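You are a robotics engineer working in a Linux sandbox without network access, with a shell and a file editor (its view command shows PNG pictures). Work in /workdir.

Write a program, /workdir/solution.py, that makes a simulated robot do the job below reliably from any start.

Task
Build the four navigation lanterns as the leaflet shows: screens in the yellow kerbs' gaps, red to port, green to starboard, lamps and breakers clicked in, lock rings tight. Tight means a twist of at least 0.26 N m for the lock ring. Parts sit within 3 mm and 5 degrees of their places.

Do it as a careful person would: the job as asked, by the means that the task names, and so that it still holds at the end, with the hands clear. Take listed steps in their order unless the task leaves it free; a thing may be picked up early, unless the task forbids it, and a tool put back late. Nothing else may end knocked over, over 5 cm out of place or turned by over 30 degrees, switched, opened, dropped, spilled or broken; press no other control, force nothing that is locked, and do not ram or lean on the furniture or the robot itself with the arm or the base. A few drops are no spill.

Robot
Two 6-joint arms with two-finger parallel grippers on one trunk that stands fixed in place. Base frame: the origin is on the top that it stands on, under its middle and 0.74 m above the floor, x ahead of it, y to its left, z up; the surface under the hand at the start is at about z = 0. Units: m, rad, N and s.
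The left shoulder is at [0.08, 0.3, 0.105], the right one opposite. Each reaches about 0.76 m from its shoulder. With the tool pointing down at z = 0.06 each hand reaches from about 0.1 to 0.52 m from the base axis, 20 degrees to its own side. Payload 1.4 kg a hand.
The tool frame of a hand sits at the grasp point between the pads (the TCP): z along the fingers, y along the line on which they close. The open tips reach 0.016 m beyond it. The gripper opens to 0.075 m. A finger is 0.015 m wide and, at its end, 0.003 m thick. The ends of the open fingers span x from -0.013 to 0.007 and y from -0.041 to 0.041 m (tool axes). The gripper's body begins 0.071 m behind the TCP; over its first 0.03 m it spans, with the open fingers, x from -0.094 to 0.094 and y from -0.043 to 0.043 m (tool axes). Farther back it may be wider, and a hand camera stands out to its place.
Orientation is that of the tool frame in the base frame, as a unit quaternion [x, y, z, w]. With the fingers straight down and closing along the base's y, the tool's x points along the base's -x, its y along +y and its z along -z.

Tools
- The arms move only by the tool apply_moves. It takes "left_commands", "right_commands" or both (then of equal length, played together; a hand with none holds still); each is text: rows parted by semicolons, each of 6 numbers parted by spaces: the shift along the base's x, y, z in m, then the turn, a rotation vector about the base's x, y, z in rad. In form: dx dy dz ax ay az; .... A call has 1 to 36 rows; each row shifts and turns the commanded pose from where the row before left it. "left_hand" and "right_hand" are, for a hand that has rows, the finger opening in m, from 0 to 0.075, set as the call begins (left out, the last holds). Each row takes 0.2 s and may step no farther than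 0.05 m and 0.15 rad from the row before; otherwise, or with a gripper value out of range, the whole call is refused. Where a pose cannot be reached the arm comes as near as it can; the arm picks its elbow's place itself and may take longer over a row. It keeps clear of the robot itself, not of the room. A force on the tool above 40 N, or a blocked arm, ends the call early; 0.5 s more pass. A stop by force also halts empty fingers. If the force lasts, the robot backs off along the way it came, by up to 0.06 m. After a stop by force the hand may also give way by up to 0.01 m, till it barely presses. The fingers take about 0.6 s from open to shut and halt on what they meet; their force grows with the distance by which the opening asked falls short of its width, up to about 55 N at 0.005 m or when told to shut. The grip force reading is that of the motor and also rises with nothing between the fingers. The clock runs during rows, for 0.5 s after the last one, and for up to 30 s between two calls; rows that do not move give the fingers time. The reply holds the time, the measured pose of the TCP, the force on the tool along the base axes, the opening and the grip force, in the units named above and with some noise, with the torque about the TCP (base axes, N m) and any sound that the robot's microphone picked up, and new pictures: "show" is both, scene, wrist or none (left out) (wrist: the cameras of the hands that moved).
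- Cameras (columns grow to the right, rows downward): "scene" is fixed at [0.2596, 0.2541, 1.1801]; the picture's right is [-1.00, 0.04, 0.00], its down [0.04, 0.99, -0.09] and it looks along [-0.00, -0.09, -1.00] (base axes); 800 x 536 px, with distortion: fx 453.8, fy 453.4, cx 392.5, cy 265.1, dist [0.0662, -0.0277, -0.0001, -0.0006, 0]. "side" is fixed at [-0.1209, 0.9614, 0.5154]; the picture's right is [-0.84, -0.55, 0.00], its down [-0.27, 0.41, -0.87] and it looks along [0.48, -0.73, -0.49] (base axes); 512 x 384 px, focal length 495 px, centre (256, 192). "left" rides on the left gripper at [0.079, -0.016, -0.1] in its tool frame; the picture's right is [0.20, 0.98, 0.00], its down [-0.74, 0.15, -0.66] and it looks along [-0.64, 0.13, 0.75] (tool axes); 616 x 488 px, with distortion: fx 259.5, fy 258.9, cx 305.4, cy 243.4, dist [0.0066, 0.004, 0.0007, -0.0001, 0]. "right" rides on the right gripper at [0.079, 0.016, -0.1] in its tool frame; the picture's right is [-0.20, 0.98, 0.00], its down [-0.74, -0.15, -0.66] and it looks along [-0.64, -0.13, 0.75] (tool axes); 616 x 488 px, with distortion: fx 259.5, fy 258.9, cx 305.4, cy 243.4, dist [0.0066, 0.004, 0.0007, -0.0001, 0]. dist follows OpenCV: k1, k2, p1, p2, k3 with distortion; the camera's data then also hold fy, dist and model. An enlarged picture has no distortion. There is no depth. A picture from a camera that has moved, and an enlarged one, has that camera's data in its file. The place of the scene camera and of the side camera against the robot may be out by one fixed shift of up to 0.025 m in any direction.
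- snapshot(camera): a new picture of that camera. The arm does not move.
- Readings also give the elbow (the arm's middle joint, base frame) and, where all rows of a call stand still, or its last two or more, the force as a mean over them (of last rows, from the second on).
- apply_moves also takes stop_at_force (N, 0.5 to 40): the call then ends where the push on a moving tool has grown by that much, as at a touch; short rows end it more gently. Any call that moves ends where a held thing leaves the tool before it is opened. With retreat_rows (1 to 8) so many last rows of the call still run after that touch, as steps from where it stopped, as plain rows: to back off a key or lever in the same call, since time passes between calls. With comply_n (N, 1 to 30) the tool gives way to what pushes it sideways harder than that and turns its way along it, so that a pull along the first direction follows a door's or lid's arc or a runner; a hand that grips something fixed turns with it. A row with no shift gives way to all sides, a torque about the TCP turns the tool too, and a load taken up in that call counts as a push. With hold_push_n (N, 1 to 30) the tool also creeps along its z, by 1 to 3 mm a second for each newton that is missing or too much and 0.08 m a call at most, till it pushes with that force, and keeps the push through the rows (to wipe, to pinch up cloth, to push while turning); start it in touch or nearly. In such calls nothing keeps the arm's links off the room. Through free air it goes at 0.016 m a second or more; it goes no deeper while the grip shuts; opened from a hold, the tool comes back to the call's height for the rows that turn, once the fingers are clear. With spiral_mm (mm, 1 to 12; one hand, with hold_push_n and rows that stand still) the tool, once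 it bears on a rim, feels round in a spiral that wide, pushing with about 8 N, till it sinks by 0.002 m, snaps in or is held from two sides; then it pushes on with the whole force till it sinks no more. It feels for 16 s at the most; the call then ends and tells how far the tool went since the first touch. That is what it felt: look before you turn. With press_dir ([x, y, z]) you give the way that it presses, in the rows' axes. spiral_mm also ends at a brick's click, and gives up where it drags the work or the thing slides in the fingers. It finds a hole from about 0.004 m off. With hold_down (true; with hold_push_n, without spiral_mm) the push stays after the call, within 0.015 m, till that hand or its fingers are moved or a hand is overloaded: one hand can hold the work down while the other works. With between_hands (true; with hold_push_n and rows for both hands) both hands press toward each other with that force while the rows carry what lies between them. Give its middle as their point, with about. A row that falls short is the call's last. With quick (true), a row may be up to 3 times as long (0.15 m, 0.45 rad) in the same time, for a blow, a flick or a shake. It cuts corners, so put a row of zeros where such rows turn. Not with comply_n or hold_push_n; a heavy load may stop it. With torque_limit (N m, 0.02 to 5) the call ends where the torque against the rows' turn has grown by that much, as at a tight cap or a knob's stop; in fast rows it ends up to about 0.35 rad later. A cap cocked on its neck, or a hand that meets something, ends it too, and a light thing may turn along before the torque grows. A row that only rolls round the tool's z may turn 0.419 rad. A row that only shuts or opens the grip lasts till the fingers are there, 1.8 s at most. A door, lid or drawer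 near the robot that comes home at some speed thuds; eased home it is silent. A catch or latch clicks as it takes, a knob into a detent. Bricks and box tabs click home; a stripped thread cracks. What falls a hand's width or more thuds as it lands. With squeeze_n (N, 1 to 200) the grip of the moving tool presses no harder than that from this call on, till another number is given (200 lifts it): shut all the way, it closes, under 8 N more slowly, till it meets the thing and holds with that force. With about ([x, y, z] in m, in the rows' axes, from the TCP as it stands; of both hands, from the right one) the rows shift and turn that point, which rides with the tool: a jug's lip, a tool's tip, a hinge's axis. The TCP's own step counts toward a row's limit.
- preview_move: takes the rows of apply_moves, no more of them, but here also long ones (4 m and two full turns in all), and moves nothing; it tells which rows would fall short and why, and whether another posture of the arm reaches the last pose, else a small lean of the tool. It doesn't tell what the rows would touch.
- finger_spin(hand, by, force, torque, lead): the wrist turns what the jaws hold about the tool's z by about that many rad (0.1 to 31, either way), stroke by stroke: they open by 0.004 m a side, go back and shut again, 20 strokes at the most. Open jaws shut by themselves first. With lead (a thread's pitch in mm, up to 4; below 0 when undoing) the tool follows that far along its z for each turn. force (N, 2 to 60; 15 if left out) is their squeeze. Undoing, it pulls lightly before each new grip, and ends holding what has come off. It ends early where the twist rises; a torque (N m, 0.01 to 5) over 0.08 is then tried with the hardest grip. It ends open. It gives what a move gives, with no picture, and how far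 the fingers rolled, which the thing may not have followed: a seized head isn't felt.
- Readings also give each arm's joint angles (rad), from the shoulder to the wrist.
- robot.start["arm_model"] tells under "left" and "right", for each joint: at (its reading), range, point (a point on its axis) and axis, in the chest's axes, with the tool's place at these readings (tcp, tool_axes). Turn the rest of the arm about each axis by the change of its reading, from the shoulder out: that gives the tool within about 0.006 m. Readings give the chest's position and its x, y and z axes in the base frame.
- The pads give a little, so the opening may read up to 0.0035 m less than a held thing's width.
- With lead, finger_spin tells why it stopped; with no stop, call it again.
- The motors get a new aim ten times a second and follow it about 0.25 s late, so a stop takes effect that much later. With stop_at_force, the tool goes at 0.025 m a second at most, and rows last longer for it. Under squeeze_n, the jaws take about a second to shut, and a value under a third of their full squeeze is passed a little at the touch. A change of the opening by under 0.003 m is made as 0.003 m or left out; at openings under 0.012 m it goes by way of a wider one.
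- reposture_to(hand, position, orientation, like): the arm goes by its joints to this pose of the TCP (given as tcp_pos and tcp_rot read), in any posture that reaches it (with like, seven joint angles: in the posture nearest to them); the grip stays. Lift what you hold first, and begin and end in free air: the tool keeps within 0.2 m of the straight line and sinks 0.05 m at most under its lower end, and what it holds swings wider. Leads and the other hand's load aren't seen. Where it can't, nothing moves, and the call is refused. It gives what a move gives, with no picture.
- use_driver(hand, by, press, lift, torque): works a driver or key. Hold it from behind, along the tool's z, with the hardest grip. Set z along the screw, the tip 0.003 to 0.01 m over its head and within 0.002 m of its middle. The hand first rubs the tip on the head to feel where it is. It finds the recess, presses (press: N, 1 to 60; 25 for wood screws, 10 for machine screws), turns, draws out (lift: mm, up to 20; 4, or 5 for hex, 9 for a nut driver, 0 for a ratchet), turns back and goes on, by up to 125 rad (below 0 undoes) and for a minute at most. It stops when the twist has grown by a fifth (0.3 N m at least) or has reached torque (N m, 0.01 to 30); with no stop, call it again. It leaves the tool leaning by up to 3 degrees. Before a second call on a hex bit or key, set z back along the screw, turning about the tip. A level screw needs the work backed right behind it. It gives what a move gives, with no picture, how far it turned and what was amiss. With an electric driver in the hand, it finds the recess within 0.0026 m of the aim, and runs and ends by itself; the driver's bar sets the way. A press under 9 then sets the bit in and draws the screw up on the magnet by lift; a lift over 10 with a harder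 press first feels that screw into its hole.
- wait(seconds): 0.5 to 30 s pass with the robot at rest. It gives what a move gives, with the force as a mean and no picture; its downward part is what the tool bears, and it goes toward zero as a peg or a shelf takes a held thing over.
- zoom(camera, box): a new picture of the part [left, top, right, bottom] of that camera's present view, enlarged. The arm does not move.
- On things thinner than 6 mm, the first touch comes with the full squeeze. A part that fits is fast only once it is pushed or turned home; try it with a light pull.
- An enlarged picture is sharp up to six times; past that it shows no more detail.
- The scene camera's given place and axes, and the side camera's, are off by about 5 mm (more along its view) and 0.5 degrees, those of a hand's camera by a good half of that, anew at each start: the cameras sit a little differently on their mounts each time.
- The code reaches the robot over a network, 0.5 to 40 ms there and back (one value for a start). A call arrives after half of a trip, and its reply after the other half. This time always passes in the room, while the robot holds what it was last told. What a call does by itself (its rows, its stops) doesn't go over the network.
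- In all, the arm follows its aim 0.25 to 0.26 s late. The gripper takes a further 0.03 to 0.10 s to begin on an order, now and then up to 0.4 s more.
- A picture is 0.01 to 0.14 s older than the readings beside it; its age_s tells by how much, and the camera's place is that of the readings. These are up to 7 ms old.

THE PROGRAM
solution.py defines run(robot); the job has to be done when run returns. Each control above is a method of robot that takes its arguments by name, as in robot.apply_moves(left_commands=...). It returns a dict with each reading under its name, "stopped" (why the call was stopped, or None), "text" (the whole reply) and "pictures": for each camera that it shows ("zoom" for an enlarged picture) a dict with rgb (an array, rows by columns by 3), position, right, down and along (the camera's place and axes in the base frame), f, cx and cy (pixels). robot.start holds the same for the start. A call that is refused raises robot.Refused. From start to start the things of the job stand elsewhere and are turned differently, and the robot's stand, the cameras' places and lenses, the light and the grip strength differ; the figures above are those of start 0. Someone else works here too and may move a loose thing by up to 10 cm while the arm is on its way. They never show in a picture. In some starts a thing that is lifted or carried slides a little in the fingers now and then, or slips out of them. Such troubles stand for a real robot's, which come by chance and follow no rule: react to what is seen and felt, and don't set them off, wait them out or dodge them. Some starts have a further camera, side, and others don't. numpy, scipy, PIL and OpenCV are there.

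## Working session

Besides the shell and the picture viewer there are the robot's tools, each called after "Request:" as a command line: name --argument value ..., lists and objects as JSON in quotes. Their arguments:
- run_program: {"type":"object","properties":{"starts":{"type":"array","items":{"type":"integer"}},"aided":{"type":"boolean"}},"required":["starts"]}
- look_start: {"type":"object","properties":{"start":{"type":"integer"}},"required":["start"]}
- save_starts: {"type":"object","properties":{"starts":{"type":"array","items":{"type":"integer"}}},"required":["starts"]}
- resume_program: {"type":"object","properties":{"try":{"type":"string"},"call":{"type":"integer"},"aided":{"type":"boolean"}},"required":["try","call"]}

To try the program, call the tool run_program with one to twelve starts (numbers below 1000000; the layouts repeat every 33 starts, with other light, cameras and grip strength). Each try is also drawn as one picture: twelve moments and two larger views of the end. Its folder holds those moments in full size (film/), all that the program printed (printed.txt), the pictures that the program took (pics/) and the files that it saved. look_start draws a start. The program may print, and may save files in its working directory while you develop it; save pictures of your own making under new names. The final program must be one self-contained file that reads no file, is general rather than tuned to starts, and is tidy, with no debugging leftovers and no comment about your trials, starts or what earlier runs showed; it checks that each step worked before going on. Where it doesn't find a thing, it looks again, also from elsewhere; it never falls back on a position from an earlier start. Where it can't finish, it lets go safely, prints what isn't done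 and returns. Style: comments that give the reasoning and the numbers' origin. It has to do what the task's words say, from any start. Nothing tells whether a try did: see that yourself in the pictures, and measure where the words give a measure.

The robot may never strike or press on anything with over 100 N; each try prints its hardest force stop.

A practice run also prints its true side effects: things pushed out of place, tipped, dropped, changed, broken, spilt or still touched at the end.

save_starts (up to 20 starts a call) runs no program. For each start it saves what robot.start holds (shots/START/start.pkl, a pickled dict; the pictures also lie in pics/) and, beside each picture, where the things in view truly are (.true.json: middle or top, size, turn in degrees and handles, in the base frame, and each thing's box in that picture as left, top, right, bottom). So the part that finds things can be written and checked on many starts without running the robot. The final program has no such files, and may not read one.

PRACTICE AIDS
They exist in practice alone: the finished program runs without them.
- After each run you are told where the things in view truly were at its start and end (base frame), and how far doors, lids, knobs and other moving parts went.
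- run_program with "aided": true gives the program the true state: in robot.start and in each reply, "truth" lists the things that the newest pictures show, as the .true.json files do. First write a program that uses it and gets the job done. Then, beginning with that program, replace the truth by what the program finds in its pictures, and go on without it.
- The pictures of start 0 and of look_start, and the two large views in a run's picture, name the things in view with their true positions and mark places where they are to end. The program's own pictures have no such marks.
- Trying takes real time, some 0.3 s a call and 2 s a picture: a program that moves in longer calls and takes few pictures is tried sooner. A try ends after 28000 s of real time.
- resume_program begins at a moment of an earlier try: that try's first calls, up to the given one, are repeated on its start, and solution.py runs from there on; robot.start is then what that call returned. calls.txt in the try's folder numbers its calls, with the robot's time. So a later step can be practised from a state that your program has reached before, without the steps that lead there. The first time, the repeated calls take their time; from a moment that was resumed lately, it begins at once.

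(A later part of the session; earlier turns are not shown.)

```bash
cd /workdir && cat src/e_plan.py src/f_bench.py
```

```text
# ------------------------------------------------------------------------------------------- ways to hold a part

class Kind:
    """A kind of part: its shape, the turns that leave it looking the same, how it can rest and how it is held.

    A pinch is a point (x, y in mm) of the cross-section, the heading of the tool's back (degrees) and a width (mm).
    The tool may lean about the line on which the fingers close by any angle: over a standing part it leans little,
    over a lying one by about a right angle. Half of that serves both, and so stands a lying part up.
    """

    LEANS = np.array([0, 6, 14, 24, 35, 45, 52, 65, 78, 90, 105, 120, 135, 155, 180, -8, -20, -33, -40, -45, -50, -60,
                      -75, -90, -105, -120, -135, -155]) * DEG

    def __init__(self, name, shape, pinches, heights, symmetries, rests, squeeze, stands=()):
        """`heights` (mm): where the pads go when the hand comes from the part's top, side and bottom."""
        self.name, self.shape, self.symmetries, self.rests, self.squeeze = name, shape, symmetries, rests, squeeze
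        self.round, self.stands = len(symmetries) > 2, list(stands)
        grips, self.widths, self.leans = [], [], []
        for (x, y, heading, width), lean in itertools.product(pinches, self.LEANS):
            height = np.interp(abs(lean) / DEG, [0, 45, 90, 135, 180], heights)
            grips.append(shift(x * MM, y * MM, height * MM) @ turn(2, heading * DEG) @ turn(1, -lean) @ DOWN
                         @ shift(*-PAD))
            self.widths.append(width * MM)
            self.leans.append(lean)
        self.grips, self.widths, self.leans = np.array(grips), np.array(self.widths), np.array(self.leans)


def resting(shape, T):
    """A shape turned by T, with its middle over the origin and its lowest point on the bench."""
    x, y, _ = carry(T, shape.middle)
    return shift(-x, -y, -carry(T, shape.hull)[:, 2].min()) @ T


def screen_pinches(shape):
    """Across the outside, wherever the two touching lines fit on the pads together; and across the wall."""
    tube = shape.solids[0]
    pinches = []
    for heading in np.arange(0, 360, 12):
        along, across = turn(2, heading * DEG)[:2, :2].T
        touches = [np.clip(heading_of(sign * across), -tube.half, tube.half) for sign in (-1, 1)]
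        first, second = (tube.outer / MM * np.array([np.cos(a), np.sin(a)]) for a in touches)
        if abs((second - first) @ along) < 5:
            pinches.append((*(first + second) / 2, heading, (second - first) @ across))
    return pinches


SPINS = turn(2, np.arange(0, 360, 15) * DEG)
ON_SIDE, ON_HEAD = turn(1, np.pi / 2), turn(1, np.pi)


def screen_kind(name, shape):
    return Kind(name, shape, screen_pinches(shape), (24, 24, 18, 12, 12),
                np.array([np.eye(4), shift(z=shape.height) @ turn(0, np.pi)]),
                [resting(shape, T) for T in (np.eye(4), ON_SIDE, inv(ON_SIDE))], 15)


LAMPS = Kind('lamp', LAMP, [(0, 0, 0, 18)], (28, 33, 27, 22, 22), SPINS,
             [resting(LAMP, T) for T in (ON_SIDE, np.eye(4), ON_HEAD)], 30)
SCREENS = [screen_kind('wide screen', WIDE_SCREEN), screen_kind('narrow screen', NARROW_SCREEN),
           screen_kind('medium screen', MEDIUM_SCREEN)]
# A lens on its side rests on its flange and its top rim, 3.8 degrees from level.
LENSES = Kind('lens', LENS, [(0, 0, 0, 42)], (32, 35, 27, 18, 18), SPINS,
              [resting(LENS, T) for T in (np.eye(4), turn(1, 93.8 * DEG), ON_HEAD)], 20)
RINGS = Kind('lock ring', RING, [(0, 0, 0, 58)], (7, 8, 7, 6, 7), SPINS,
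             [resting(RING, T) for T in (np.eye(4), ON_SIDE, ON_HEAD)], 25)
BREAKERS = Kind('breaker', BREAKER, [(0, 0, 0, 20), (0, 0, 90, 8)], (24, 26, 22, 18, 18), SPINS[::12],
                [resting(BREAKER, T) for T in (ON_SIDE, turn(0, np.pi / 2), ON_HEAD)], 40, stands=[shift(z=5 * MM)])


class Part:
    def __init__(self, kind, colour, pose, score=1.0):
        self.kind, self.shape, self.colour, self.pose = kind, kind.shape, colour, pose
        self.score = score  # how sure the sighting of it was, up to 1
        self.built = False

    def middle(self):
        return carry(self.pose, self.shape.middle)

    def __str__(self):
        return f'{self.colour} {self.kind.name}'.strip()


class Hold:
    """A part in the fingers: its pose in the tool's frame, and the opening that the grip showed."""

    def __init__(self, part, pose, width):
        self.part, self.shape, self.pose, self.width = part, part.shape, pose, width


# ---------------------------------------------------------------------------------------------------- clearance

class Prism:
    """An obstacle: a box in its own frame, with its outline widened all round by a radius."""

    def __init__(self, pose, half_x, half_y, radius, bottom, top):
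        self.pose, self.inverse = pose, inv(pose)
        self.half, self.radius = np.array([half_x, half_y, (top - bottom) / 2]), radius
        self.middle = np.array([0.0, 0.0, (top + bottom) / 2])

    def distance(self, P):
        beyond = np.abs(P @ self.inverse[:3, :3].T + (self.inverse[:3, 3] - self.middle)) - self.half
        aside = np.maximum(beyond[..., :2], 0)
        aside = np.hypot(aside[..., 0], aside[..., 1]) + np.minimum(beyond[..., :2].max(axis=-1), 0) - self.radius
        above = beyond[..., 2]
        return np.hypot(np.maximum(aside, 0), np.maximum(above, 0)) + np.minimum(np.maximum(aside, above), 0)


def post(x, y, radius, top):
    return Prism(shift(x, y), 0, 0, radius, -0.05, top)


def prism_round(shape, pose):
    """The obstacle that a part makes."""
    half = np.ptp(shape.hull, axis=0) / 2
    radius = 0 if shape is BREAKER else half[:2].min()
    return Prism(pose @ shift(*shape.middle[:2]), half[0] - radius, half[1] - radius, radius, 0, shape.height)


def clearance(centres, radii, obstacles):
    """The least gap between some obstacles and each set of balls; beyond 3 cm it isn't worked out."""
    gap = np.full(len(centres), 0.03)
    if len(centres):
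        anchor = centres[0]
        spread = np.linalg.norm(centres - anchor, axis=-1).max(axis=0) + radii
        for obstacle in obstacles:
            near = obstacle.distance(anchor) < spread + 0.03
            if near.any():
                gap = np.minimum(gap, (obstacle.distance(centres[:, near]) - radii[near]).min(axis=1))
    return gap


def rod(a, b, radius):
    """The obstacle that a link between two points makes."""
    along = unit(b - a)
    pose = shift(*a) @ turn(2, heading_of(along)) @ turn(1, np.arccos(along[2]))
    return Prism(pose, 0, 0, radius, -radius, np.linalg.norm(b - a) + radius)


def body_balls(arm, q, tools, openings):
    """Centres and radii of balls that outline an arm in some postures; the last eight are its two long links."""
    hand = HAND_BALLS[arm.side]
    centres = carry(tools, hand[:, :3]) + (tools[:, None, :3, 1] * hand[:, 4:] * np.reshape(openings, (-1, 1, 1)))
    joints = carry(arm.stand(), link_points(q))
    links = [joints[:, k] + share * (joints[:, k + 1] - joints[:, k]) for k in (0, 1) for share in (0.25, 0.5, 0.75, 1)]
    return np.concatenate([centres, np.stack(links, axis=1)], axis=1), np.r_[hand[:, 3], [0.045] * len(links)]


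def body_gap(arm, centres, radii, obstacles):
    """The gap between such balls and the obstacles, the parked other arm and, for the hand, the arm's own shoulder."""
    other = arm.other
    joints = [other.stand()[:3, 3], *carry(other.stand(), link_points(other.parked)), other.tool_at(other.parked)[:3, 3]]
    gap = clearance(centres, radii, obstacles + [rod(a, b, 0.045) for a, b in zip(joints, joints[1:])])
    return np.minimum(gap, clearance(centres[:, :-8], radii[:-8], [post(*arm.stand()[:2, 3], 0.045, 0.14)]))


# ------------------------------------------------------------------------------------------------------ planning

def grip_costs(arm, tools, openings, rise, obstacles, on_bar):
    """How awkward some tool poses are for an arm that has to rise straight from them; inf where it can't."""
    lean, cost = np.pi - lean_of(tools), np.full(tools.shape[:-2], np.inf)
    fit = (lean < (40 if on_bar else 58) * DEG) & (np.abs(tools[..., 2, 1]) < np.sin(16 * DEG))
    q = arm.joints_for(tools[fit])
    slack = np.minimum(slack_of(q), slack_of(arm.joints_for(raised(tools[fit], rise))))
    reached = slack > 1.5 * DEG
    fit[fit] = reached
    centres, radii = body_balls(arm, q[reached], tools[fit], np.broadcast_to(openings, fit.shape)[fit])
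    above = centres[..., 2] - radii
    tips, rest = above[:, :16].min(axis=1), above[:, 16:].min(axis=1)  # only the fingers' ends may skim the bench
    gap = np.minimum(body_gap(arm, centres, radii, obstacles), np.minimum(rest, 3 * tips))
    # Each term is about 1 where it begins to matter: a 45 degree lean, a 5 mm gap, 3 degrees from a limit.
    cost[fit] = np.where(gap > 2.5 * MM, (4 if on_bar else 1) * (lean[fit] / (45 * DEG)) ** 2
                         + (5 * MM / np.maximum(gap, MM)) ** 2 + (3 * DEG / slack[reached]) ** 2
                         + 8 * np.abs(tools[fit][:, 2, 1]) + 0.1 * q[reached, 5] ** 2, np.inf)
    return cost


class Place:
    """A pose for a part, the height to which it is lifted straight from there, and how the arms can hold it so."""

    def __init__(self, pose, rise, on_bar=False):
        self.pose, self.rise, self.on_bar = pose, rise, on_bar
        self.costs = self.tools = None  # for each arm and grip: the cost, and the best of the alike tool poses

    def rate(self, kind, arms, obstacles):
        tools = (self.pose @ kind.symmetries)[None] @ kind.grips[:, None]
        costs = np.array([grip_costs(arm, tools, free_opening(kind.widths)[:, None], self.rise, obstacles, self.on_bar)
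                          for arm in arms])
        self.costs, self.tools = costs.min(axis=-1), tools[np.arange(len(tools)), costs.argmin(axis=-1)]
        return self


def free_opening(width):
    """The opening at which the fingers pass a part with room to spare."""
    return np.minimum(width + 14 * MM, FULLY_OPEN)


class Transfer:
    """The best way to take a part from one place to another in one grip."""

    EFFORT, PER_METRE = 6.0, 4.0  # of one more grip and of carrying, in the units of a grip's cost

    def __init__(self, start, end):
        costs = start.costs + end.costs
        self.arm, self.grip = np.unravel_index(costs.argmin(), costs.shape)
        self.start, self.end = start, end
        self.cost = costs.min() + self.EFFORT + self.PER_METRE * np.linalg.norm(end.pose[:3, 3] - start.pose[:3, 3])


def cost_of(route):
    return sum(transfer.cost for transfer in route)


def cheapest_route(start, goal, relays):
    """The transfers that bring a part to its goal, by way of up to three relay places."""
    best = {place: [Transfer(start, place)] for place in [goal] + relays}
    for _ in range(3):
        reached = [place for place in relays if np.isfinite(cost_of(best[place]))]
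        if reached:
            so_far = np.array([cost_of(best[place]) + place.costs.ravel() for place in reached])
            spots = np.array([place.pose[:3, 3] for place in reached])
            for place in [goal] + relays:
                carrying = Transfer.PER_METRE * np.linalg.norm(spots - place.pose[:3, 3], axis=1)
                via = reached[((so_far + place.costs.ravel()).min(axis=1) + carrying).argmin()]
                best[place] = min(best[place], best[via] + [Transfer(via, place)], key=cost_of)
    return best[goal]


def lifted_joints(q, height, most_out=1.0):
    """A posture with the wrist raised and perhaps drawn in; the hand swings outward where the wrist demands it."""
    wrist = link_points(q)[3]
    for swing, inward in itertools.product(np.arange(0, 1.6, 0.05), np.arange(0, 0.12, 0.02)):
        out = np.clip(np.hypot(wrist[0], wrist[1]) - inward, min(0.2, np.hypot(wrist[0], wrist[1])), most_out)
        lifted = np.r_[q[0], arm_plane_joints(out, wrist[2] + height, pitch_of(q) - swing), q[4:]]
        if slack_of(lifted) > min(slack_of(q), 2 * DEG) - 1e-6:
            return lifted
    return q


def path_gap(arm, postures, obstacles):
    """The least gap along a path, less what its ends already lack; 12 mm or more counts as free."""
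    q = np.concatenate([np.linspace(a, b, 2 + int(joint_distance(a, b) / 0.04))
                        for a, b in zip(postures, postures[1:])])
    tools = arm.tool_at(q)
    centres, radii = body_balls(arm, q, tools, arm.held.width if arm.held else arm.opening)
    if arm.held:
        load = carry(tools @ arm.held.pose, arm.held.shape.hull[::2])
        centres, radii = np.concatenate([load, centres], axis=1), np.r_[np.zeros(load.shape[1]), radii]
    gap = np.minimum(np.concatenate([body_gap(arm, chunk, radii, obstacles) for chunk in np.array_split(centres, 6)]),
                     (centres[..., 2] - radii).min(axis=1))
    way = np.r_[0, np.linalg.norm(np.diff(centres, axis=0), axis=-1).max(axis=1).cumsum()]
    allowed = np.minimum(gap[0] - MM + 0.1 * way, gap[-1] - MM + 0.1 * (way[-1] - way))
    return (gap + np.maximum(12 * MM - allowed, 0)).min()


def free_path(arm, goal, obstacles):
    """Postures that lead to `goal` clear of everything: the lowest path that does, so that a slip falls least."""
    start = arm.joints()
    paths = [[start, goal]]
    for most_out, height in itertools.product((1.0, 0.28, 0.18), (0.02, 0.04, 0.07, 0.11, 0.16)):
        up, down = lifted_joints(start, height), lifted_joints(goal, height)
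        inner = [lifted_joints(q, height, most_out) for q in (start, goal)] if most_out < 1 else []
        paths.append([start, up, *inner, down, goal])
    gaps = []
    for path in paths:
        gaps.append(path_gap(arm, path, obstacles))
        if gaps[-1] >= 12 * MM:
            break
    if max(gaps) < 5 * MM:
        raise Trouble(f'the {arm.side} arm has no free way there')
    return paths[int(np.argmax(gaps))][1:]

# ---------------------------------------------------------------------------------------------------- the bench

BAR = Bar()
# The bar is screwed to the middle of a 0.85 by 1.4 m top with a wall at its far edge. In the bar's frame:
WALL_X = 0.42
IN_USE = (-0.41, 0.38, -0.68, 0.68)
CELL = 4 * MM  # of the grid that is laid over this part of it
TABS, TABS_X = Block(30, 410, 0, 3), -25 * MM  # the steel tabs at the board's ends
BOARD_CORNERS = np.array(list(itertools.product(BOARD[:2], BOARD[2:], (0, BOARD_TOP))))


def level_grid(frame, x0, x1, y0, y1, pitch):
    x, y = np.meshgrid(np.arange(x0, x1, pitch), np.arange(y0, y1, pitch), indexing='ij')
    return carry(frame, np.stack([x, y, 0 * x], axis=-1))


def rough_bar(view, around, reach, turns):
    """The bar's pose within `reach` of a pose, by its red-brown board round the pale lanterns and labels."""
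    pitch, margins = 4 * MM, np.array([-0.11, 0.06, -0.21, 0.21])
    board = level_grid(shift(z=BOARD_TOP), *margins, pitch)
    bare = ((board[..., 0] > -0.068) & (board[..., 0] < BOARD[1]) & (np.abs(board[..., 1]) < BOARD[3])
            & ~BAR.contains(board, 3 * MM))
    found = []
    for frame in around @ turn(2, turns):
        pixels = view.project(level_grid(raised(frame, BOARD_TOP), *margins + reach * np.array([-1, 1, -1, 1]), pitch))
        red, green, _ = np.moveaxis(np.log(view.sample(pixels) + 5), -1, 0)
        shown = view.shows(pixels)
        # The board's red exceeds its green by 0.3 to 0.7 (log) more than that of the bench does.
        brown = np.clip((red - green - np.percentile((red - green)[shown], 35) - 0.15) / 0.15, 0, 1) * shown
        scores = cv2.matchTemplate(brown.astype(np.float32), np.where(bare, 1, -0.7).astype(np.float32), cv2.TM_CCORR)
        _, score, _, (j, i) = cv2.minMaxLoc(scores)
        found.append((score, frame @ shift(i * pitch - reach, j * pitch - reach)))
    return max(found, key=lambda one: one[0])[1]


class Clutter:
    """An obstacle: the marked cells of the bench's grid, up to one height."""

    def __init__(self, bar, marked, top):
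        self.inverse, self.top = inv(bar @ shift(IN_USE[0], IN_USE[2])), top
        self.away = np.minimum(cv2.distanceTransform((~marked).view(np.uint8), cv2.DIST_L2, 5) * CELL, 1)

    def distance(self, P):
        at = np.round(carry(self.inverse, P)[..., :2] / CELL).astype(int)
        i, j = np.moveaxis(np.clip(at, 0, np.array(self.away.shape) - 1), -1, 0)
        return np.hypot(self.away[i, j], np.maximum(P[..., 2] - self.top, 0))


class Bench:
    """What is known of the bench: the bar's pose, the parts, and everything else that is in the way."""

    def __init__(self):
        self.bar = None
        self.parts, self.fixtures, self.clutter = [], [], []
        self.unseen = None  # a Clutter of the cells that no picture has shown

    def on_bar(self, station, x=0.0, z=0.0):
        return self.bar @ shift(x, STATION_Y[station], z)

    def loose(self, kind=None, colour=None):
        return [part for part in self.parts if not part.built and kind in (None, part.kind)
                and colour in (None, part.colour)]

    def forget(self, part):
        self.parts = [other for other in self.parts if other is not part]

    def obstacles(self, without=None):
        x0, x1, _, y1 = BOARD
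        found = [Prism(self.bar @ shift((x0 + x1) / 2), (x1 - x0) / 2, y1, 0, -0.05, BOARD_TOP),
                 Prism(self.bar @ shift(TABS_X), TABS.x, TABS.y, 0, -0.05, TABS.top)]
        for station in range(4):
            found += [Prism(self.on_bar(station), 0, 0, radius * MM, 0, top)
                      for radius, top in ((30, FOOT_TOP), (24.5, NECK_TOP), (17, COLLAR_TOP))]
            found.append(Prism(self.on_bar(station, HOLDER_X), 9 * MM, 15 * MM, 0, 0, HOLDER_TOP))
        return found + self.fixtures + self.clutter + [prism_round(part.shape, part.pose) for part in self.parts
                                                       if part is not without]

    def hides(self, P, without=None):
        """Whether points lie in the bar or in a part that stands on it."""
        inside = BAR.contains(carry(inv(self.bar), P), -0.4 * MM)
        for part in self.parts:
            if part.built and part is not without:
                inside |= part.shape.contains(carry(inv(part.pose), P), 0)
        return inside

    def free_spots(self, part):
        """Spots on the bench where a part may be set down for a new grip, the roomiest and handiest first."""
        x, y = np.meshgrid(np.arange(-0.27, 0.24, 0.015), np.arange(-0.58, 0.58, 0.015))
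        spots = carry(self.bar, np.c_[x.ravel(), y.ravel(), np.full(x.size, 5 * MM)])
        ranges = np.array([np.linalg.norm(spots - foot, axis=1) for foot in FOOT.values()])
        room = np.min([obstacle.distance(spots) for obstacle in self.obstacles(part) + [self.unseen]], axis=0)
        room -= part.shape.radius
        # The arms are most nimble about 0.28 m from their feet; a spot that both reach is worth more.
        merit = (np.minimum(room, 0.06) - 0.15 * np.abs(ranges - 0.28).min(axis=0)
                 + 0.02 * np.clip((0.52 - ranges.max(axis=0)) / 0.1, 0, 1))
        merit[(room < 15 * MM) | (spots[:, 0] < 0.05) | (ranges.min(axis=0) > 0.5)] = -np.inf
        chosen = []
        while len(chosen) < 24 and np.isfinite(merit.max()):
            chosen.append(spots[merit.argmax()])
            merit[np.linalg.norm(spots - chosen[-1], axis=1) < 0.06] = -np.inf
        return [shift(x, y) for x, y, _ in chosen]

    def swing(self, arm, q, **options):
        """Takes an arm to a posture by a free way."""
        arm.swing(free_path(arm, q, self.obstacles()), **options)

    def try_swing(self, arm, q):
        try:
            if joint_distance(arm.joints(), q) > 0.1:
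                self.swing(arm, q, pause=1)
            return True
        except Trouble:
            return False

    def cover_built(self, view):
        for part in self.parts:
            if part.built:
                view.cover(carry(part.pose, part.shape.hull))

    def search_bar(self, view):
        """Finds the bar in a picture from an arm that is not yet calibrated, and so up to 30 mm and 8 degrees off."""
        eye, fits = view.pose, []
        for roll in np.array([0, -3, 3, -6, 6]) * DEG:
            start = eye @ turn(2, roll) @ inv(eye) @ self.bar
            for pixels in likely_shifts(view, BAR, start, 0.28 * view.focal[0], 3):
                pan, tilt = np.arctan(pixels / view.focal)
                T = eye @ turn(1, pan) @ turn(0, -tilt) @ inv(eye) @ start
                fits.append(self.fit_bar(view, T, 30 * MM, (12, 8, 5, 3, 2)))
        fit = max(fits, key=lambda fit: fit.support * fit.count ** 0.25)
        return self.fit_bar(view, fit.pose, 30 * MM, (8, 5, 5, 3, 3, 2, 1, 1))

    def fit_bar(self, view, start, doubt, reaches):
        return fit_pose([view], BAR, start, view.tool, [doubt / 2] * 3 + [doubt / 0.4] * 3, np.array(reaches) * MM,
                        expected=self.bar)

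    def sight_bar(self, arm):
        """Takes a picture and corrects the arm's pose by the bar in it."""
        view = arm.look()
        arm.cover_hand(view)
        self.cover_built(view)
        fit = max((self.fit_bar(view, self.bar, 4 * MM, reaches) for reaches in ((3, 2, 1, 1), (8, 5, 3, 2, 1, 1))),
                  key=lambda fit: fit.support)
        if DEBUG: note('sight', view, BAR, fit, self.bar, keep=fit.support < 0.7)
        if fit.support < 0.55 or fit.count < 60:
            raise Trouble(f'the {arm.side} hand does not make out the bar')
        arm.take_sighting(view, self.bar @ inv(fit.pose) @ view.pose)

    def viewpoints(self, arm):
        """Postures from which the hand sees the bar well from a safe height, the most different ones first."""
        q = np.random.default_rng(0).uniform([-1.6, -0.9, 0.6, -0.3, -0.7, -1.6], [1.6, 1.1, 2.5, 1.45, 0.7, 1.6],
                                             (20000, 6))
        tools = arm.tool_at(q)
        lanterns = np.array([self.on_bar(k, HOLDER_X / 2, FOOT_TOP)[:3, 3] for k in range(4)])
        seen = carry(inv(tools @ arm.camera_in_tool()), lanterns)
        well = ((np.abs(seen[..., :2]) < seen[..., 2:] * [0.8, 0.55]).all(axis=-1)
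                & (np.linalg.norm(seen, axis=-1) < 0.4)).sum(axis=1)
        range_ = np.linalg.norm(seen, axis=-1).min(axis=1)
        fit = ((well >= 2) & (tools[:, 2, 3] > 0.11) & (tools[:, 2, 3] < 0.2) & (lean_of(tools) > 130 * DEG)
               & (slack_of(q) > 5 * DEG))
        centres, radii = body_balls(arm, q[fit], tools[fit], FULLY_OPEN)
        fit[fit] = body_gap(arm, centres, radii + 0.02, self.obstacles()) > 0.025
        fit &= range_ < np.percentile(range_[fit], 20) + 0.06
        q, chosen = q[fit], [np.argmin(range_[fit] - 0.03 * well[fit])]
        for _ in range(13):
            chosen.append(np.linalg.norm(q[:, None] - q[chosen], axis=-1).min(axis=1).argmax())
        return q[chosen]

    def calibrate(self, arm):
        """Fits the arm's model to eight views of the bar."""
        tips_found = False
        for q in self.viewpoints(arm):
            if len(arm.sightings) == 8 or not self.try_swing(arm, q):
                continue
            tips_found = tips_found or arm.find_fingertips([arm.look(OpenFingertips().points)])
            view = arm.look()
            arm.cover_hand(view)
            fit = self.search_bar(view) if len(arm.sightings) < 3 else self.fit_bar(view, self.bar, 10 * MM, (8, 5, 3, 2, 1, 1))
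            if DEBUG: note('calib', view, BAR, fit, self.bar, keep=fit.support < 0.7, more=tips_found)
            if tips_found and fit.support > 0.72 and fit.count > 200:
                arm.learn(view, self.bar @ inv(fit.pose) @ view.pose)
        if len(arm.sightings) < 4:
            raise Trouble(f'the {arm.side} arm could not be calibrated on the bar')
```

```bash
cd /workdir && cat src/g_survey.py src/h_hands.py
```

```text
# -------------------------------------------------------------------------------------------------- the survey

# Each sort of part: its kind, its colour and how many there are.
SORTS = [(LAMPS, 'white', 4), (SCREENS[0], 'black', 2), (SCREENS[1], 'blue', 1), (SCREENS[2], 'grey', 1),
         (LENSES, 'red', 1), (LENSES, 'clear', 2), (LENSES, 'green', 1), (RINGS, 'black', 4),
         (BREAKERS, 'purple', 2), (BREAKERS, 'red', 1), (BREAKERS, 'orange', 1)]


def colour_maps(view, bench):
    """Which pixels show which colour; `bench` marks those that mostly show the bare bench.

    Colours are log ratios to the bench's colour round about, which cancels exposure and colour cast. The bench is
    beige, so white, grey and black things are all bluer than it (by 0.1 to 0.2), while its shadows are yellower.
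    The other limits lie midway between the measured colours of the parts, the wooden holders and the bench.
    """
    red, green, blue = np.moveaxis(np.log(view.smooth(0.8) + 8), -1, 0)
    tones = np.stack([(red + green + blue) / 3, red - green, blue - (red + green) / 2], axis=-1)
    few, bench = tones[::8, ::8], bench[::8, ::8]
    usual = np.median(few[bench], axis=0)
    bare = (bench & (np.abs(few - usual) < [0.3, 0.08, 0.15]).all(axis=-1)).astype(np.float32)[..., None]
    blurred = lambda values: np.atleast_3d(cv2.GaussianBlur(values, (0, 0), len(few) / 25))
    tones -= cv2.resize(usual + blurred((few - usual) * bare) / (blurred(bare) + 0.01), tuple(view.size))
    light, red, blue = np.moveaxis(tones, -1, 0)
    plain = (np.abs(red + 0.05) < 0.17) & (blue < 0.4)
    neutral = plain & (blue > 0.06)
    dark = neutral & (light < -0.25) | plain & (light < -0.7) & (blue > 0.03 + 0.15 * (light + 0.7))
    yellow = (blue < -0.22) & (red < -0.45 * blue) & (light > -0.6)
    white = neutral | yellow | (light > 0.15) & (red < 0.08)
    maps = {'black': dark, 'grey': (neutral | dark) & (light < 0.3), 'clear': neutral & (light > -0.3),
            'white': cv2.morphologyEx(white.view(np.uint8), cv2.MORPH_CLOSE, np.ones((3, 3))) > 0,
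            'blue': (blue > 0.35) & (red < -0.1) & (red > -blue), 'green': (red < -0.3) & (blue < -0.7 * red),
            'red': (red > 0.45) & (blue > -0.8 * red), 'purple': (red > 0.1) & (blue > 0.15),
            'orange': (red > 0.2) & (blue < -0.42) & (blue < -1.3 * red)}
    maps['any'] = np.any(list(maps.values()), axis=0)
    return {**maps, 'yellow': yellow, 'wooden': (red > 0.09) & (blue < -0.14) & (light > -0.7),
            'facing up': plain & (blue > 0.11), 'light': light}


def silhouette(view, solids, T, corner, size):
    """The pixels that some solids fill in a window of the picture."""
    mask = np.zeros(size[::-1], np.uint8)
    for solid in solids:
        pieces = solid.pieces()
        for piece in view.project(carry(T, pieces.reshape(-1, 3))).reshape(len(pieces), -1, 2):
            cv2.fillConvexPoly(mask, cv2.convexHull(np.round((piece - corner) * 8).astype(np.int32)), 1, shift=3)
    return mask


def match_blob(view, maps, kind, colour, box, level):
    """Lays a resting part over a blob of its colour. Gives the pixels gained, the share that is filled, the pose."""
    centre = np.round(box[:2] + box[2:] / 2).astype(int)
    spot = view.on_level(centre, level + 0.012)
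    scale = view.scale_at(spot)
    half = int(scale * (np.linalg.norm(kind.shape.hull - kind.shape.middle, axis=1).max() + 6 * MM))
    size = (np.maximum(box[2:] + 0.01 * scale - half, 0.016 * scale) + 2 * half).astype(int)
    corner = centre - size // 2
    window = lambda picture: cv2.warpAffine(picture.view(np.uint8), np.c_[np.eye(2), -corner], tuple(size),
                                            flags=cv2.INTER_NEAREST).astype(np.float32)
    shown = window(1 - view.covered)
    found, yellow = window(maps[colour]) * shown, window(maps['yellow']) * shown
    overlap = lambda picture, mask: cv2.matchTemplate(picture, mask.astype(np.float32), cv2.TM_CCORR)
    band = np.ones((2 * int(2 * MM * scale) + 1,) * 2, np.uint8)
    best = 0.0, 0.0, None
    for rank, rest in enumerate(kind.stands + kind.rests):
        for spin in SPINS[:1] if kind.round and abs(rest[2, 2]) > 0.9 else SPINS:
            T = shift(*spot[:2], level) @ spin @ rest
            middle = carry(T, kind.shape.middle)
            frame = view.project(middle) - half, (2 * half + 1,) * 2
            inside = silhouette(view, kind.shape.solids, T, *frame)
            filled, seen = overlap(found, 1.5 * inside - 0.5 * cv2.dilate(inside, band)), overlap(shown, inside)
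            if kind is LAMPS:  # the yellow diodes, a fifth of the body's face, tell the body from the cap
                body = silhouette(view, LAMP.solids[1:2], T, *frame)
                filled *= np.clip(overlap(yellow, 2.0 * body - inside) / (0.2 * body.sum()), 0.1, 1)
            # Of two like readings the usual rest wins, and one that is in sight.
            gain = (filled - 0.7 * (seen - filled) - 0.1 * (inside.sum() - seen)) * (0.9 if rank else 1)
            _, top, _, at = cv2.minMaxLoc(gain)
            if top > best[0]:
                best = (top, filled[at[::-1]] / inside.sum() * (0.85 if rank else 1),
                        shift(*view.on_level(corner + at + half, middle[2]) - middle) @ T)
    return best


def blobs_in(mask):
    """Numbers the connected patches of a mask, less its specks and cracks; also gives their boxes and areas."""
    mask = cv2.morphologyEx(mask.view(np.uint8), cv2.MORPH_OPEN, np.ones((2, 2)))
    return cv2.connectedComponentsWithStats(cv2.morphologyEx(mask, cv2.MORPH_CLOSE, np.ones((5, 5))))[1:3]


def overlapping(part, other):
    """Whether one part's middle lies in or next to the other: then both are readings of one thing."""
    return any(prism_round(a.shape, a.pose).distance(b.middle()) < 6 * MM for a, b in ((part, other), (other, part)))


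def those_apart(parts):
    kept = []
    for part in parts:
        if not any(overlapping(part, other) for other in kept):
            kept.append(part)
    return kept


def parts_in(view, maps, level=0.0):
    """The parts that rest on a level in the uncovered places of a view."""
    found = []
    for kind, colour, _ in SORTS:
        least = max(0.1 * np.prod(np.sort(np.ptp(kind.shape.hull, axis=0))[:2]), 6e-5)
        for stats in blobs_in(maps[colour] & (view.covered == 0))[1][1:]:
            scale = view.scale_at(view.on_level(stats[:2] + stats[2:4] / 2))
            if stats[4] < least * scale ** 2 or stats[2:4].max() > 0.16 * scale:
                continue
            gain, score, pose = match_blob(view, maps, kind, colour, stats[:4], level)
            if score > 0.4:
                part = Part(kind, colour, pose, score)
                part.pixels = silhouette(view, part.shape.solids, pose, 0, view.size).view(bool).nonzero()
                # Black and grey screens are much alike in shape, but their lit faces differ clearly.
                lit = np.percentile(np.r_[maps['light'][part.pixels][maps['facing up'][part.pixels]], -1], 75)
                if kind not in SCREENS or colour == 'blue' or (lit > -0.35) == (colour == 'grey'):
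                    found.append((gain, part))
    found = those_apart(part for _, part in sorted(found, key=lambda one: -one[0]))
    # Pieces of a bigger thing, such as a roll of tape, can look like parts. Parts fill 0.8 of their blob or more.
    blobs, stats = blobs_in(maps['any'] & (view.covered == 0))
    filled = sum(np.bincount(blobs[part.pixels], minlength=len(stats)) for part in found)
    for part in found:
        share = (filled / stats[:, 4])[np.bincount(blobs[part.pixels], minlength=2)[1:].argmax() + 1]
        part.score *= min(share / 0.8, 1) ** 2
    return [part for part in found if part.score > 0.42]


def has_gone(view, maps, part):
    """Whether a view shows the place of a part, but not its colour there."""
    inside = silhouette(view, part.shape.solids, part.pose, 0, view.size).view(bool)
    shown = inside & (view.covered == 0)
    return shown.sum() > max(0.4 * inside.sum(), 12) and maps[part.colour][shown].mean() < 0.3


# The leaflet is an A3 card that leans back on a stand behind the bar.
LEAFLET, LEAFLET_LEAN = Block(2, 420, 0, 310), 28 * DEG


def find_leaflet(view, pale, bar):
    """The pose at which the leaflet covers most of the pale pixels and least of the others."""
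    pale = cv2.morphologyEx(pale.view(np.uint8), cv2.MORPH_CLOSE, np.ones((9, 9)))
    merit = np.where(pale, 1, -1) * (view.covered == 0)

    def pose(x):
        return bar @ shift(x[0], x[1]) @ turn(2, 3 * x[2]) @ turn(1, LEAFLET_LEAN)

    def covers(x):
        return merit[silhouette(view, [LEAFLET], pose(x), 0, view.size) > 0].sum()

    x = np.array(max(itertools.product(np.arange(0.06, 0.3, 0.04), np.arange(-0.12, 0.13, 0.04), [0]), key=covers))
    for stride in np.array([20, 20, 10, 10, 10, 5, 5, 5, 2, 2, 2]) * MM:
        x = max(x + stride * np.array(list(itertools.product((0, -1, 1), repeat=3))), key=covers)
    return pose(x)


def widened(mask, by):
    """A mask of the bench's grid grown by a distance."""
    return cv2.distanceTransform((~mask).view(np.uint8), cv2.DIST_L2, 3) * CELL <= by


class Survey:
    """The overview: finds the bar, the leaflet, the parts and whatever else stands on the bench."""

    SURE = 0.62  # the score of a part that is in full view; those of half hidden ones and of other things are lower
    HOLDER_HEIGHT, OTHER_HEIGHT = 18 * MM, 55 * MM  # of the wooden holders; and more than any part's

    def __init__(self, rig, bench, arms):
        self.rig, self.bench, self.arms = rig, bench, arms
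        self.correction = np.eye(4)
        self.leaflet = self.cells = self.seen = self.wooden = self.strange = None

    def picture(self, box=None):
        view = self.rig.picture('scene', box)
        view.pose = self.correction @ view.pose
        return view

    def find_bar(self):
        """Finds the bar and the leaflet. The bar's size in the picture tells how high over the bench the camera is."""
        whole = self.picture()
        rough = rough_bar(whole, shift(0.35), 0.5, np.arange(-60, 61, 3) * DEG)
        fit = fit_pose([self.picture(zoom_box(whole, carry(rough, BOARD_CORNERS), 6))], BAR, rough, rough,
                       [5 * MM, 5 * MM, 25 * MM, 0.05 * DEG, 0.05 * DEG, 2 * DEG], np.array([8, 5, 3, 2, 1, 1]) * MM)
        if DEBUG: print('bar', s6(six_of(fit.pose)), round(fit.support, 2))
        if fit.support < 0.6:
            raise Trouble('the scene camera does not show the bar')
        self.correction = shift(z=-fit.pose[2, 3])
        self.bench.bar, whole.pose = self.correction @ fit.pose, self.correction @ whole.pose
        self.cover_known(whole)
        near_side = self.area_in(whole, (IN_USE[0], BOARD[1], *IN_USE[2:])) & (whole.covered == 0)
        self.leaflet = find_leaflet(whole, colour_maps(whole, near_side)['clear'], self.bench.bar)
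        self.cells = level_grid(self.bench.bar, *IN_USE, CELL)
        self.seen, self.wooden, self.strange = np.zeros((3, *self.cells.shape[:2]), bool)
        self.note_fixtures()
        self.bench.clutter = [Clutter(self.bench.bar, ~self.seen, self.OTHER_HEIGHT)]

    def trunk(self):
        return shift(*np.mean([arm.stand()[:3, 3] for arm in self.arms], axis=0) - [FOOT['left'][0], 0, 0])

    def note_fixtures(self):
        """The wall, the leaflet with its stand, the robot's mast and the arms' foot plates (sizes from pictures)."""
        x, y, _ = self.trunk()[:3, 3]
        self.bench.fixtures = [Prism(self.bench.bar @ shift(WALL_X + 0.5), 0.5, 1.5, 0, -1, 2),
                               Prism(self.leaflet @ shift(0.1), 0.104, LEAFLET.y + 5 * MM, 0, -0.01, LEAFLET.top + 0.01),
                               post(x, y, 0.055, 0.08), post(x, y, 0.025, 1),
                               *(Prism(arm.stand(), 0.036, 0.1, 0, -0.05, 0.02) for arm in self.arms)]

    def cover_known(self, view):
        """Covers the robot, the bar with all that is built on it, and the leaflet."""
        for arm in self.arms:
            if arm.side != view.camera:
                arm.cover_body(view)
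        for points, radius in (([(0, 0, 0.02)], 0.07), ([(0, 0, 0), (-0.18, 0, 0.56)], 0.04), ([(-0.14, 0, 0.65)], 0.09)):
            view.cover_balls(carry(self.trunk(), points), radius)  # the mast's foot, the mast and the head on it
        view.cover_balls(carry(self.bench.bar, BOARD_CORNERS), 3 * MM)
        view.cover_balls(carry(self.bench.bar @ shift(TABS_X), TABS.hull()), 3 * MM)
        for station in range(4):
            view.cover(carry(self.bench.on_bar(station), BAR.lantern.hull))
        self.bench.cover_built(view)
        if self.leaflet is not None:
            view.cover_balls(carry(self.leaflet, LEAFLET.hull()), 6 * MM)

    def area_in(self, view, limits):
        """The pixels that show a rectangle of the bench, given in the bar's frame."""
        pixels = np.stack(np.meshgrid(*(np.arange(1.5, length, 4) for length in view.size)), axis=-1)
        x, y, _ = np.moveaxis(carry(inv(self.bench.bar), view.on_level(pixels)), -1, 0)
        inside = (x > limits[0]) & (x < limits[1]) & (y > limits[2]) & (y < limits[3])
        return cv2.resize(inside.view(np.uint8), tuple(view.size), interpolation=cv2.INTER_NEAREST).view(bool)

    def open_bench(self, view):
        """Covers all but the open bench; gives the cells that the view then shows."""
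        self.cover_known(view)
        view.covered[~self.area_in(view, IN_USE)] = 1
        return view.shows(view.project(self.cells))

    def sharp_scene(self, wanted):
        """The scene camera's view of some cells, pieced together from enlarged pictures at 1.2 pixels a mm."""
        whole = self.picture()
        power = int(np.clip(np.ceil(1200 / whole.scale_at(self.bench.bar[:3, 3])), 2, 4))
        view, shown = whole.enlarged(power), self.open_bench(whole)
        wanted = widened(wanted & ~widened(~shown, 0.01), 0.04) & shown
        sharp = np.zeros(view.covered.shape, bool)
        for tile in np.unique((whole.project(self.cells[wanted]) / whole.size * power).astype(int), axis=0):
            size = whole.size / power * 1.04
            corner = np.clip((tile + 0.5) * whole.size / power - size / 2, 0, whole.size - size)
            sharp |= view.paste(self.picture(np.r_[corner, corner + size]))
        view.covered[~sharp] = 1
        return view

    def take_in(self, view):
        """Brings the parts and the clutter up to date with a view; gives the cells that it shows with room round."""
        shown, bench = self.open_bench(view), self.bench
        if shown.sum() < 100:
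            return np.zeros_like(shown)
        maps = colour_maps(view, view.covered == 0)
        loose = parts_in(view, maps) + [part for part in bench.loose() if not has_gone(view, maps, part)]
        loose = those_apart(sorted(loose, key=lambda part: -part.score))
        bench.parts = [part for part in bench.parts if part.built]
        for kind, colour, count in SORTS:
            count -= sum((part.kind, part.colour) == (kind, colour) for part in bench.parts)
            bench.parts += [part for part in loose if (part.kind, part.colour) == (kind, colour)][:count]
        if DEBUG: survey_note(self, view, maps)
        low = np.clip(view.project(self.cells + 0.012 * UP).round(), 0, view.size - 1).astype(int)[..., ::-1]
        low = tuple(np.moveaxis(low, -1, 0))
        in_view = shown & (view.covered[low] == 0)
        self.seen |= in_view
        self.wooden[in_view] = (maps['wooden'] & ~maps['red'])[low][in_view]
        for part in bench.loose():
            view.cover_balls(carry(part.pose, part.shape.hull), 6 * MM)
        self.strange[in_view] = (maps['any'] & (view.covered == 0))[low][in_view]
        solid = lambda marked: cv2.morphologyEx(cv2.morphologyEx(marked.view(np.uint8), cv2.MORPH_CLOSE, np.ones((2, 2))),
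                                                cv2.MORPH_OPEN, np.ones((3, 3))).view(bool)
        bench.clutter = [Clutter(bench.bar, solid(self.wooden), self.HOLDER_HEIGHT),
                         Clutter(bench.bar, solid(self.strange), self.OTHER_HEIGHT)]
        bench.unseen = Clutter(bench.bar, ~self.seen, self.OTHER_HEIGHT)
        return ~widened(~shown, 0.035)

    def sure_parts(self):
        return sum(part.score > self.SURE or part.built for part in self.bench.parts)

    def search(self, count):
        """Looks over the bench, with the arms here and there and at last with their own cameras, for `count` parts."""
        wanted = np.ones_like(self.seen)
        for yaw in (1.75, 0.5, 2.4, -0.4, 1.1):
            for arm in self.arms:
                self.bench.try_swing(arm, np.r_[yaw * np.sign(arm.parked[0]), FOLDED])
            wanted &= ~self.take_in(self.sharp_scene(wanted))
            if self.sure_parts() >= count:
                return
        for arm in self.arms:
            self.bench.try_swing(arm.other, arm.other.parked)
            q = inverse(shift(0.19, 0, 0.13) @ DOWN)
            for q[0] in np.arange(-2.4, 2.5, 0.6):
                if self.sure_parts() < count and self.bench.try_swing(arm, q):
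                    view = arm.look()
                    arm.cover_hand(view)
                    far = np.linalg.norm(view.on_level(view.pixels()) - view.pose[:3, 3], axis=-1) > 0.45
                    view.covered[far] = 1  # farther off than this, a breaker is under ten pixels wide
                    self.take_in(view)

    def check(self):
        """Searches again if a part that should be in view is not: someone may have moved it."""
        view = self.picture()
        self.open_bench(view)
        maps = colour_maps(view, view.covered == 0)
        gone = [part for part in self.bench.loose() if has_gone(view, maps, part)]
        if DEBUG and gone: print('gone:', *[(str(p), p.middle()) for p in gone])
        if gone:
            self.search(self.sure_parts())

# ------------------------------------------------------------------------------------------------------ handling

LOOK_RISE = 0.035  # from this far over its grip, the hand's camera sees a part clear of the fingers


def fit_resting(views, shape, expected, doubt, turns=(0,), hidden=None, height_doubt=1.5 * MM):
    """Finds a resting part within `doubt` of where it is expected, trying some turns about the vertical."""
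    middle = shift(*carry(expected, shape.middle))
    tries = [middle @ turn(2, angle) @ inv(middle) @ expected for angle in turns]
    found = [(*best_shift(views[0], shape, T, doubt, hidden), T) for T in tries]
    _, pixels, T = max(found, key=lambda one: one[0])
    T = slid(views[0], T, pixels, middle[:3, 3])
    return fit_pose(views, shape, T, shift(*carry(T, shape.middle)),
                    [5 * MM, 5 * MM, height_doubt, 0.3 * DEG, 0.3 * DEG, 10 * DEG], np.array([2.5, 1.5, 1, 0.6, 0.5]) * MM,
                    hidden)


def nearest_alike(kind, pose, like):
    """Of the poses in which a part looks as it does at `pose`, the one turned least from `like`."""
    if kind.round:
        return pose @ turn(2, heading_of(pose[:3, :3].T @ like[:3, 0]))
    return max(pose @ kind.symmetries, key=lambda T: np.trace(T[:3, :3].T @ like[:3, :3]))


def padded(shape, pose, factor):
    """A shape's outline points, spread out round its middle."""
    return carry(pose, shape.middle + (shape.hull - shape.middle) * factor)


class Hands:
    """Picks parts up and puts them down. A part that is held is not among the bench's."""

    def __init__(self, arms, bench):
        self.arms, self.bench = arms, bench

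    def travel(self, arm, T, **options):
        """Takes the tool to a pose by a free way, with the other arm folded away to its own side."""
        if not self.bench.try_swing(arm.other, arm.other.parked):
            raise Trouble(f'the {arm.other.side} arm is in the way')
        arm.rest = np.zeros(6)
        q = arm.joints_for(T)
        if not slack_of(q) > -1 * DEG:
            raise Trouble(f'the {arm.side} arm does not reach that far')
        self.bench.swing(arm, q, pause=1, **options)

    def route(self, part, goal):
        """The transfers that bring a part to a place, setting it down on the way where it has to be."""
        kind, obstacles = part.kind, self.bench.obstacles(part)
        start = Place(part.pose, LOOK_RISE).rate(kind, self.arms, obstacles)
        route, relays = [Transfer(start, goal.rate(kind, self.arms, obstacles))], []
        if not np.isfinite(start.costs.min() + goal.costs.min()):
            return route
        upright, lying = ([rest for rest in kind.rests if low < rest[2, 2] <= high] for low, high in ((0.9, 1), (-0.9, 0.9)))
        spots = self.bench.free_spots(part)
        # A part that stands is the easier to take again, and stays where it is put.
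        for batch, rests in ((spots, upright), (spots[:8], lying), (spots[8:], lying)):
            if cost_of(route) < (2 if rests is upright else 4) * Transfer.EFFORT * len(route):
                break
            for spot, rest in itertools.product(batch, rests):
                spins = SPINS[:1] if kind.round and rests is upright else SPINS[::2]
                relays += [Place(spot @ spin @ rest, LOOK_RISE).rate(kind, self.arms, obstacles) for spin in spins]
            route = cheapest_route(start, goal, relays)
        return route

    def locate(self, arm, part):
        """Corrects a resting part's pose by a close picture."""
        view = arm.look(padded(part.shape, part.pose, 1.3))
        arm.cover_hand(view)
        for other in self.bench.parts:
            ranges = [np.linalg.norm(one.middle() - view.pose[:3, 3]) for one in (other, part)]
            if 0.04 < ranges[0] < ranges[1] - 0.015:
                view.cover(carry(other.pose, other.shape.hull))
        spins = (0,) if part.kind.round and abs(part.pose[2, 2]) > 0.9 else np.array([0, -12, 12]) * DEG
        fit = fit_resting([view], part.shape, part.pose, 12 * MM, spins, lambda P: self.bench.hides(P, part))
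        if DEBUG: note('locate', view, part.shape, fit, part.pose)
        if fit.support < 0.42 or fit.count < 25:
            self.bench.forget(part)
            raise Trouble(f'the {part} is not where it was')
        part.pose = nearest_alike(part.kind, fit.pose, part.pose)

    def pick(self, part, transfer):
        arm, kind = self.arms[transfer.arm], part.kind
        planned = transfer.start.tools[transfer.arm][transfer.grip]
        grip, width = inv(part.pose) @ planned, kind.widths[transfer.grip]
        self.travel(arm, raised(planned, LOOK_RISE), opening=FULLY_OPEN)
        self.locate(arm, part)
        T = part.pose @ grip
        arm.follow(line_between(arm.tool(), raised(T, LOOK_RISE), 0.02), opening=free_opening(width), pause=1)
        self.bench.forget(part)
        left = arm.descend(T)
        if DEBUG: print('   at grip', s6(step_between(T, arm.tool())))
        if left > 5 * MM:
            raise Trouble(f'the fingers came down on something at the {part}')
        found = arm.set_fingers(0, kind.squeeze)
        if DEBUG: print(f'   gripped {found / MM:.1f} of {width / MM:.1f}', arm.read('finger_force'))
        if not width - 5 * MM < found < width + 3 * MM:
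            arm.set_fingers(free_opening(max(width, found)))
            raise Trouble(f'the fingers missed the {part}')
        pose = inv(arm.tool()) @ part.pose
        pose[1, 3] = inv(grip)[1, 3]  # the fingers centre what they take
        arm.held = Hold(part, pose, found)
        arm.lift(LOOK_RISE)
        return arm

    def measure_hold(self, arm):
        """Corrects the held part's pose in the fingers by a close picture; it may have slid and turned there."""
        hold = arm.held
        if not arm.still_holds():
            raise Trouble(f'the {hold.part} slipped out of the fingers')
        view = arm.look(padded(hold.shape, arm.tool() @ hold.pose, 1.3))
        to_tool, pads, expected = inv(view.tool), view.tool @ shift(*PAD), view.tool @ hold.pose

        def hidden(P):
            return in_fingers(carry(to_tool, P), view.opening, 0.7 * MM)

        starts = [expected]
        for angle in np.array([0, -12, 12, -25, 25]) * DEG:
            T = pads @ turn(1, angle) @ inv(pads) @ expected
            starts.append(slid(view, T, best_shift(view, hold.shape, T, 8 * MM, hidden)[1], pads[:3, 3], level=False))
        fits = [fit_pose([view], hold.shape, start, pads, [2 * MM, 0.5 * MM, 2 * MM, 1 * DEG, 5 * DEG, 3 * DEG],
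                         np.array([3, 2, 1, 0.6, 0.5]) * MM, hidden) for start in starts]
        fit = max(fits, key=lambda fit: fit.support + 0.06 * (fit is fits[0]))
        if DEBUG: note('hold', view, hold.shape, fit, expected, hidden, frame=pads, more=[round(f.support, 2) for f in fits])
        hold.pose = to_tool @ fit.pose

    def tool_for(self, arm, pose):
        """The tool's pose, close to its present turn, that puts the held part at `pose`."""
        return nearest_alike(arm.held.part.kind, pose, arm.tool() @ arm.held.pose) @ inv(arm.held.pose)

    def release(self, arm, pose, rise):
        """Lets go of a part that has come to rest. The load comes off first, or the soft arm would spring down."""
        part = arm.held.part
        arm.follow([arm.tool()])
        arm.set_fingers(free_opening(arm.held.width))
        arm.held, part.pose, part.score = None, pose, 1.0
        self.bench.parts.append(part)
        arm.lift(rise)

    def set_down(self, arm, planned, pose):
        """Stands the held part on the bench; `planned` is the tool's pose that should do it."""
        self.travel(arm, raised(planned, LOOK_RISE))
        self.measure_hold(arm)
        T = self.tool_for(arm, pose)
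        arm.follow(line_between(arm.tool(), raised(T, LOOK_RISE), 0.02))
        left = arm.descend(raised(T, -2 * MM))
        if DEBUG: print('   set down', s6(step_between(T, arm.tool())))
        if left > 10 * MM:
            raise Trouble(f'something lies where the {arm.held.part} was to go')
        self.release(arm, T @ arm.held.pose, LOOK_RISE)

    def put_aside(self, arm):
        """Sets the held part down wherever the arm best can: at rest if it may be, else just as it is held."""
        hold, kind = arm.held, arm.held.part.kind
        rests = kind.rests + [resting(hold.shape, DOWN @ hold.pose)]
        poses = np.array(self.bench.free_spots(hold.part))[:, None, None] @ SPINS[:, None] @ np.array(rests)
        costs = grip_costs(arm, poses @ inv(hold.pose), free_opening(hold.width), LOOK_RISE, self.bench.obstacles(), False)
        costs += np.r_[[3 - 3 * rest[2, 2] for rest in kind.rests], 9] + 0.1 * np.arange(len(poses))[:, None, None]
        if not np.isfinite(costs.min()):
            raise Trouble(f'there is no room to put the {hold.part} down')
        pose = poses[np.unravel_index(costs.argmin(), costs.shape)]
        self.set_down(arm, pose @ inv(hold.pose), pose)
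```

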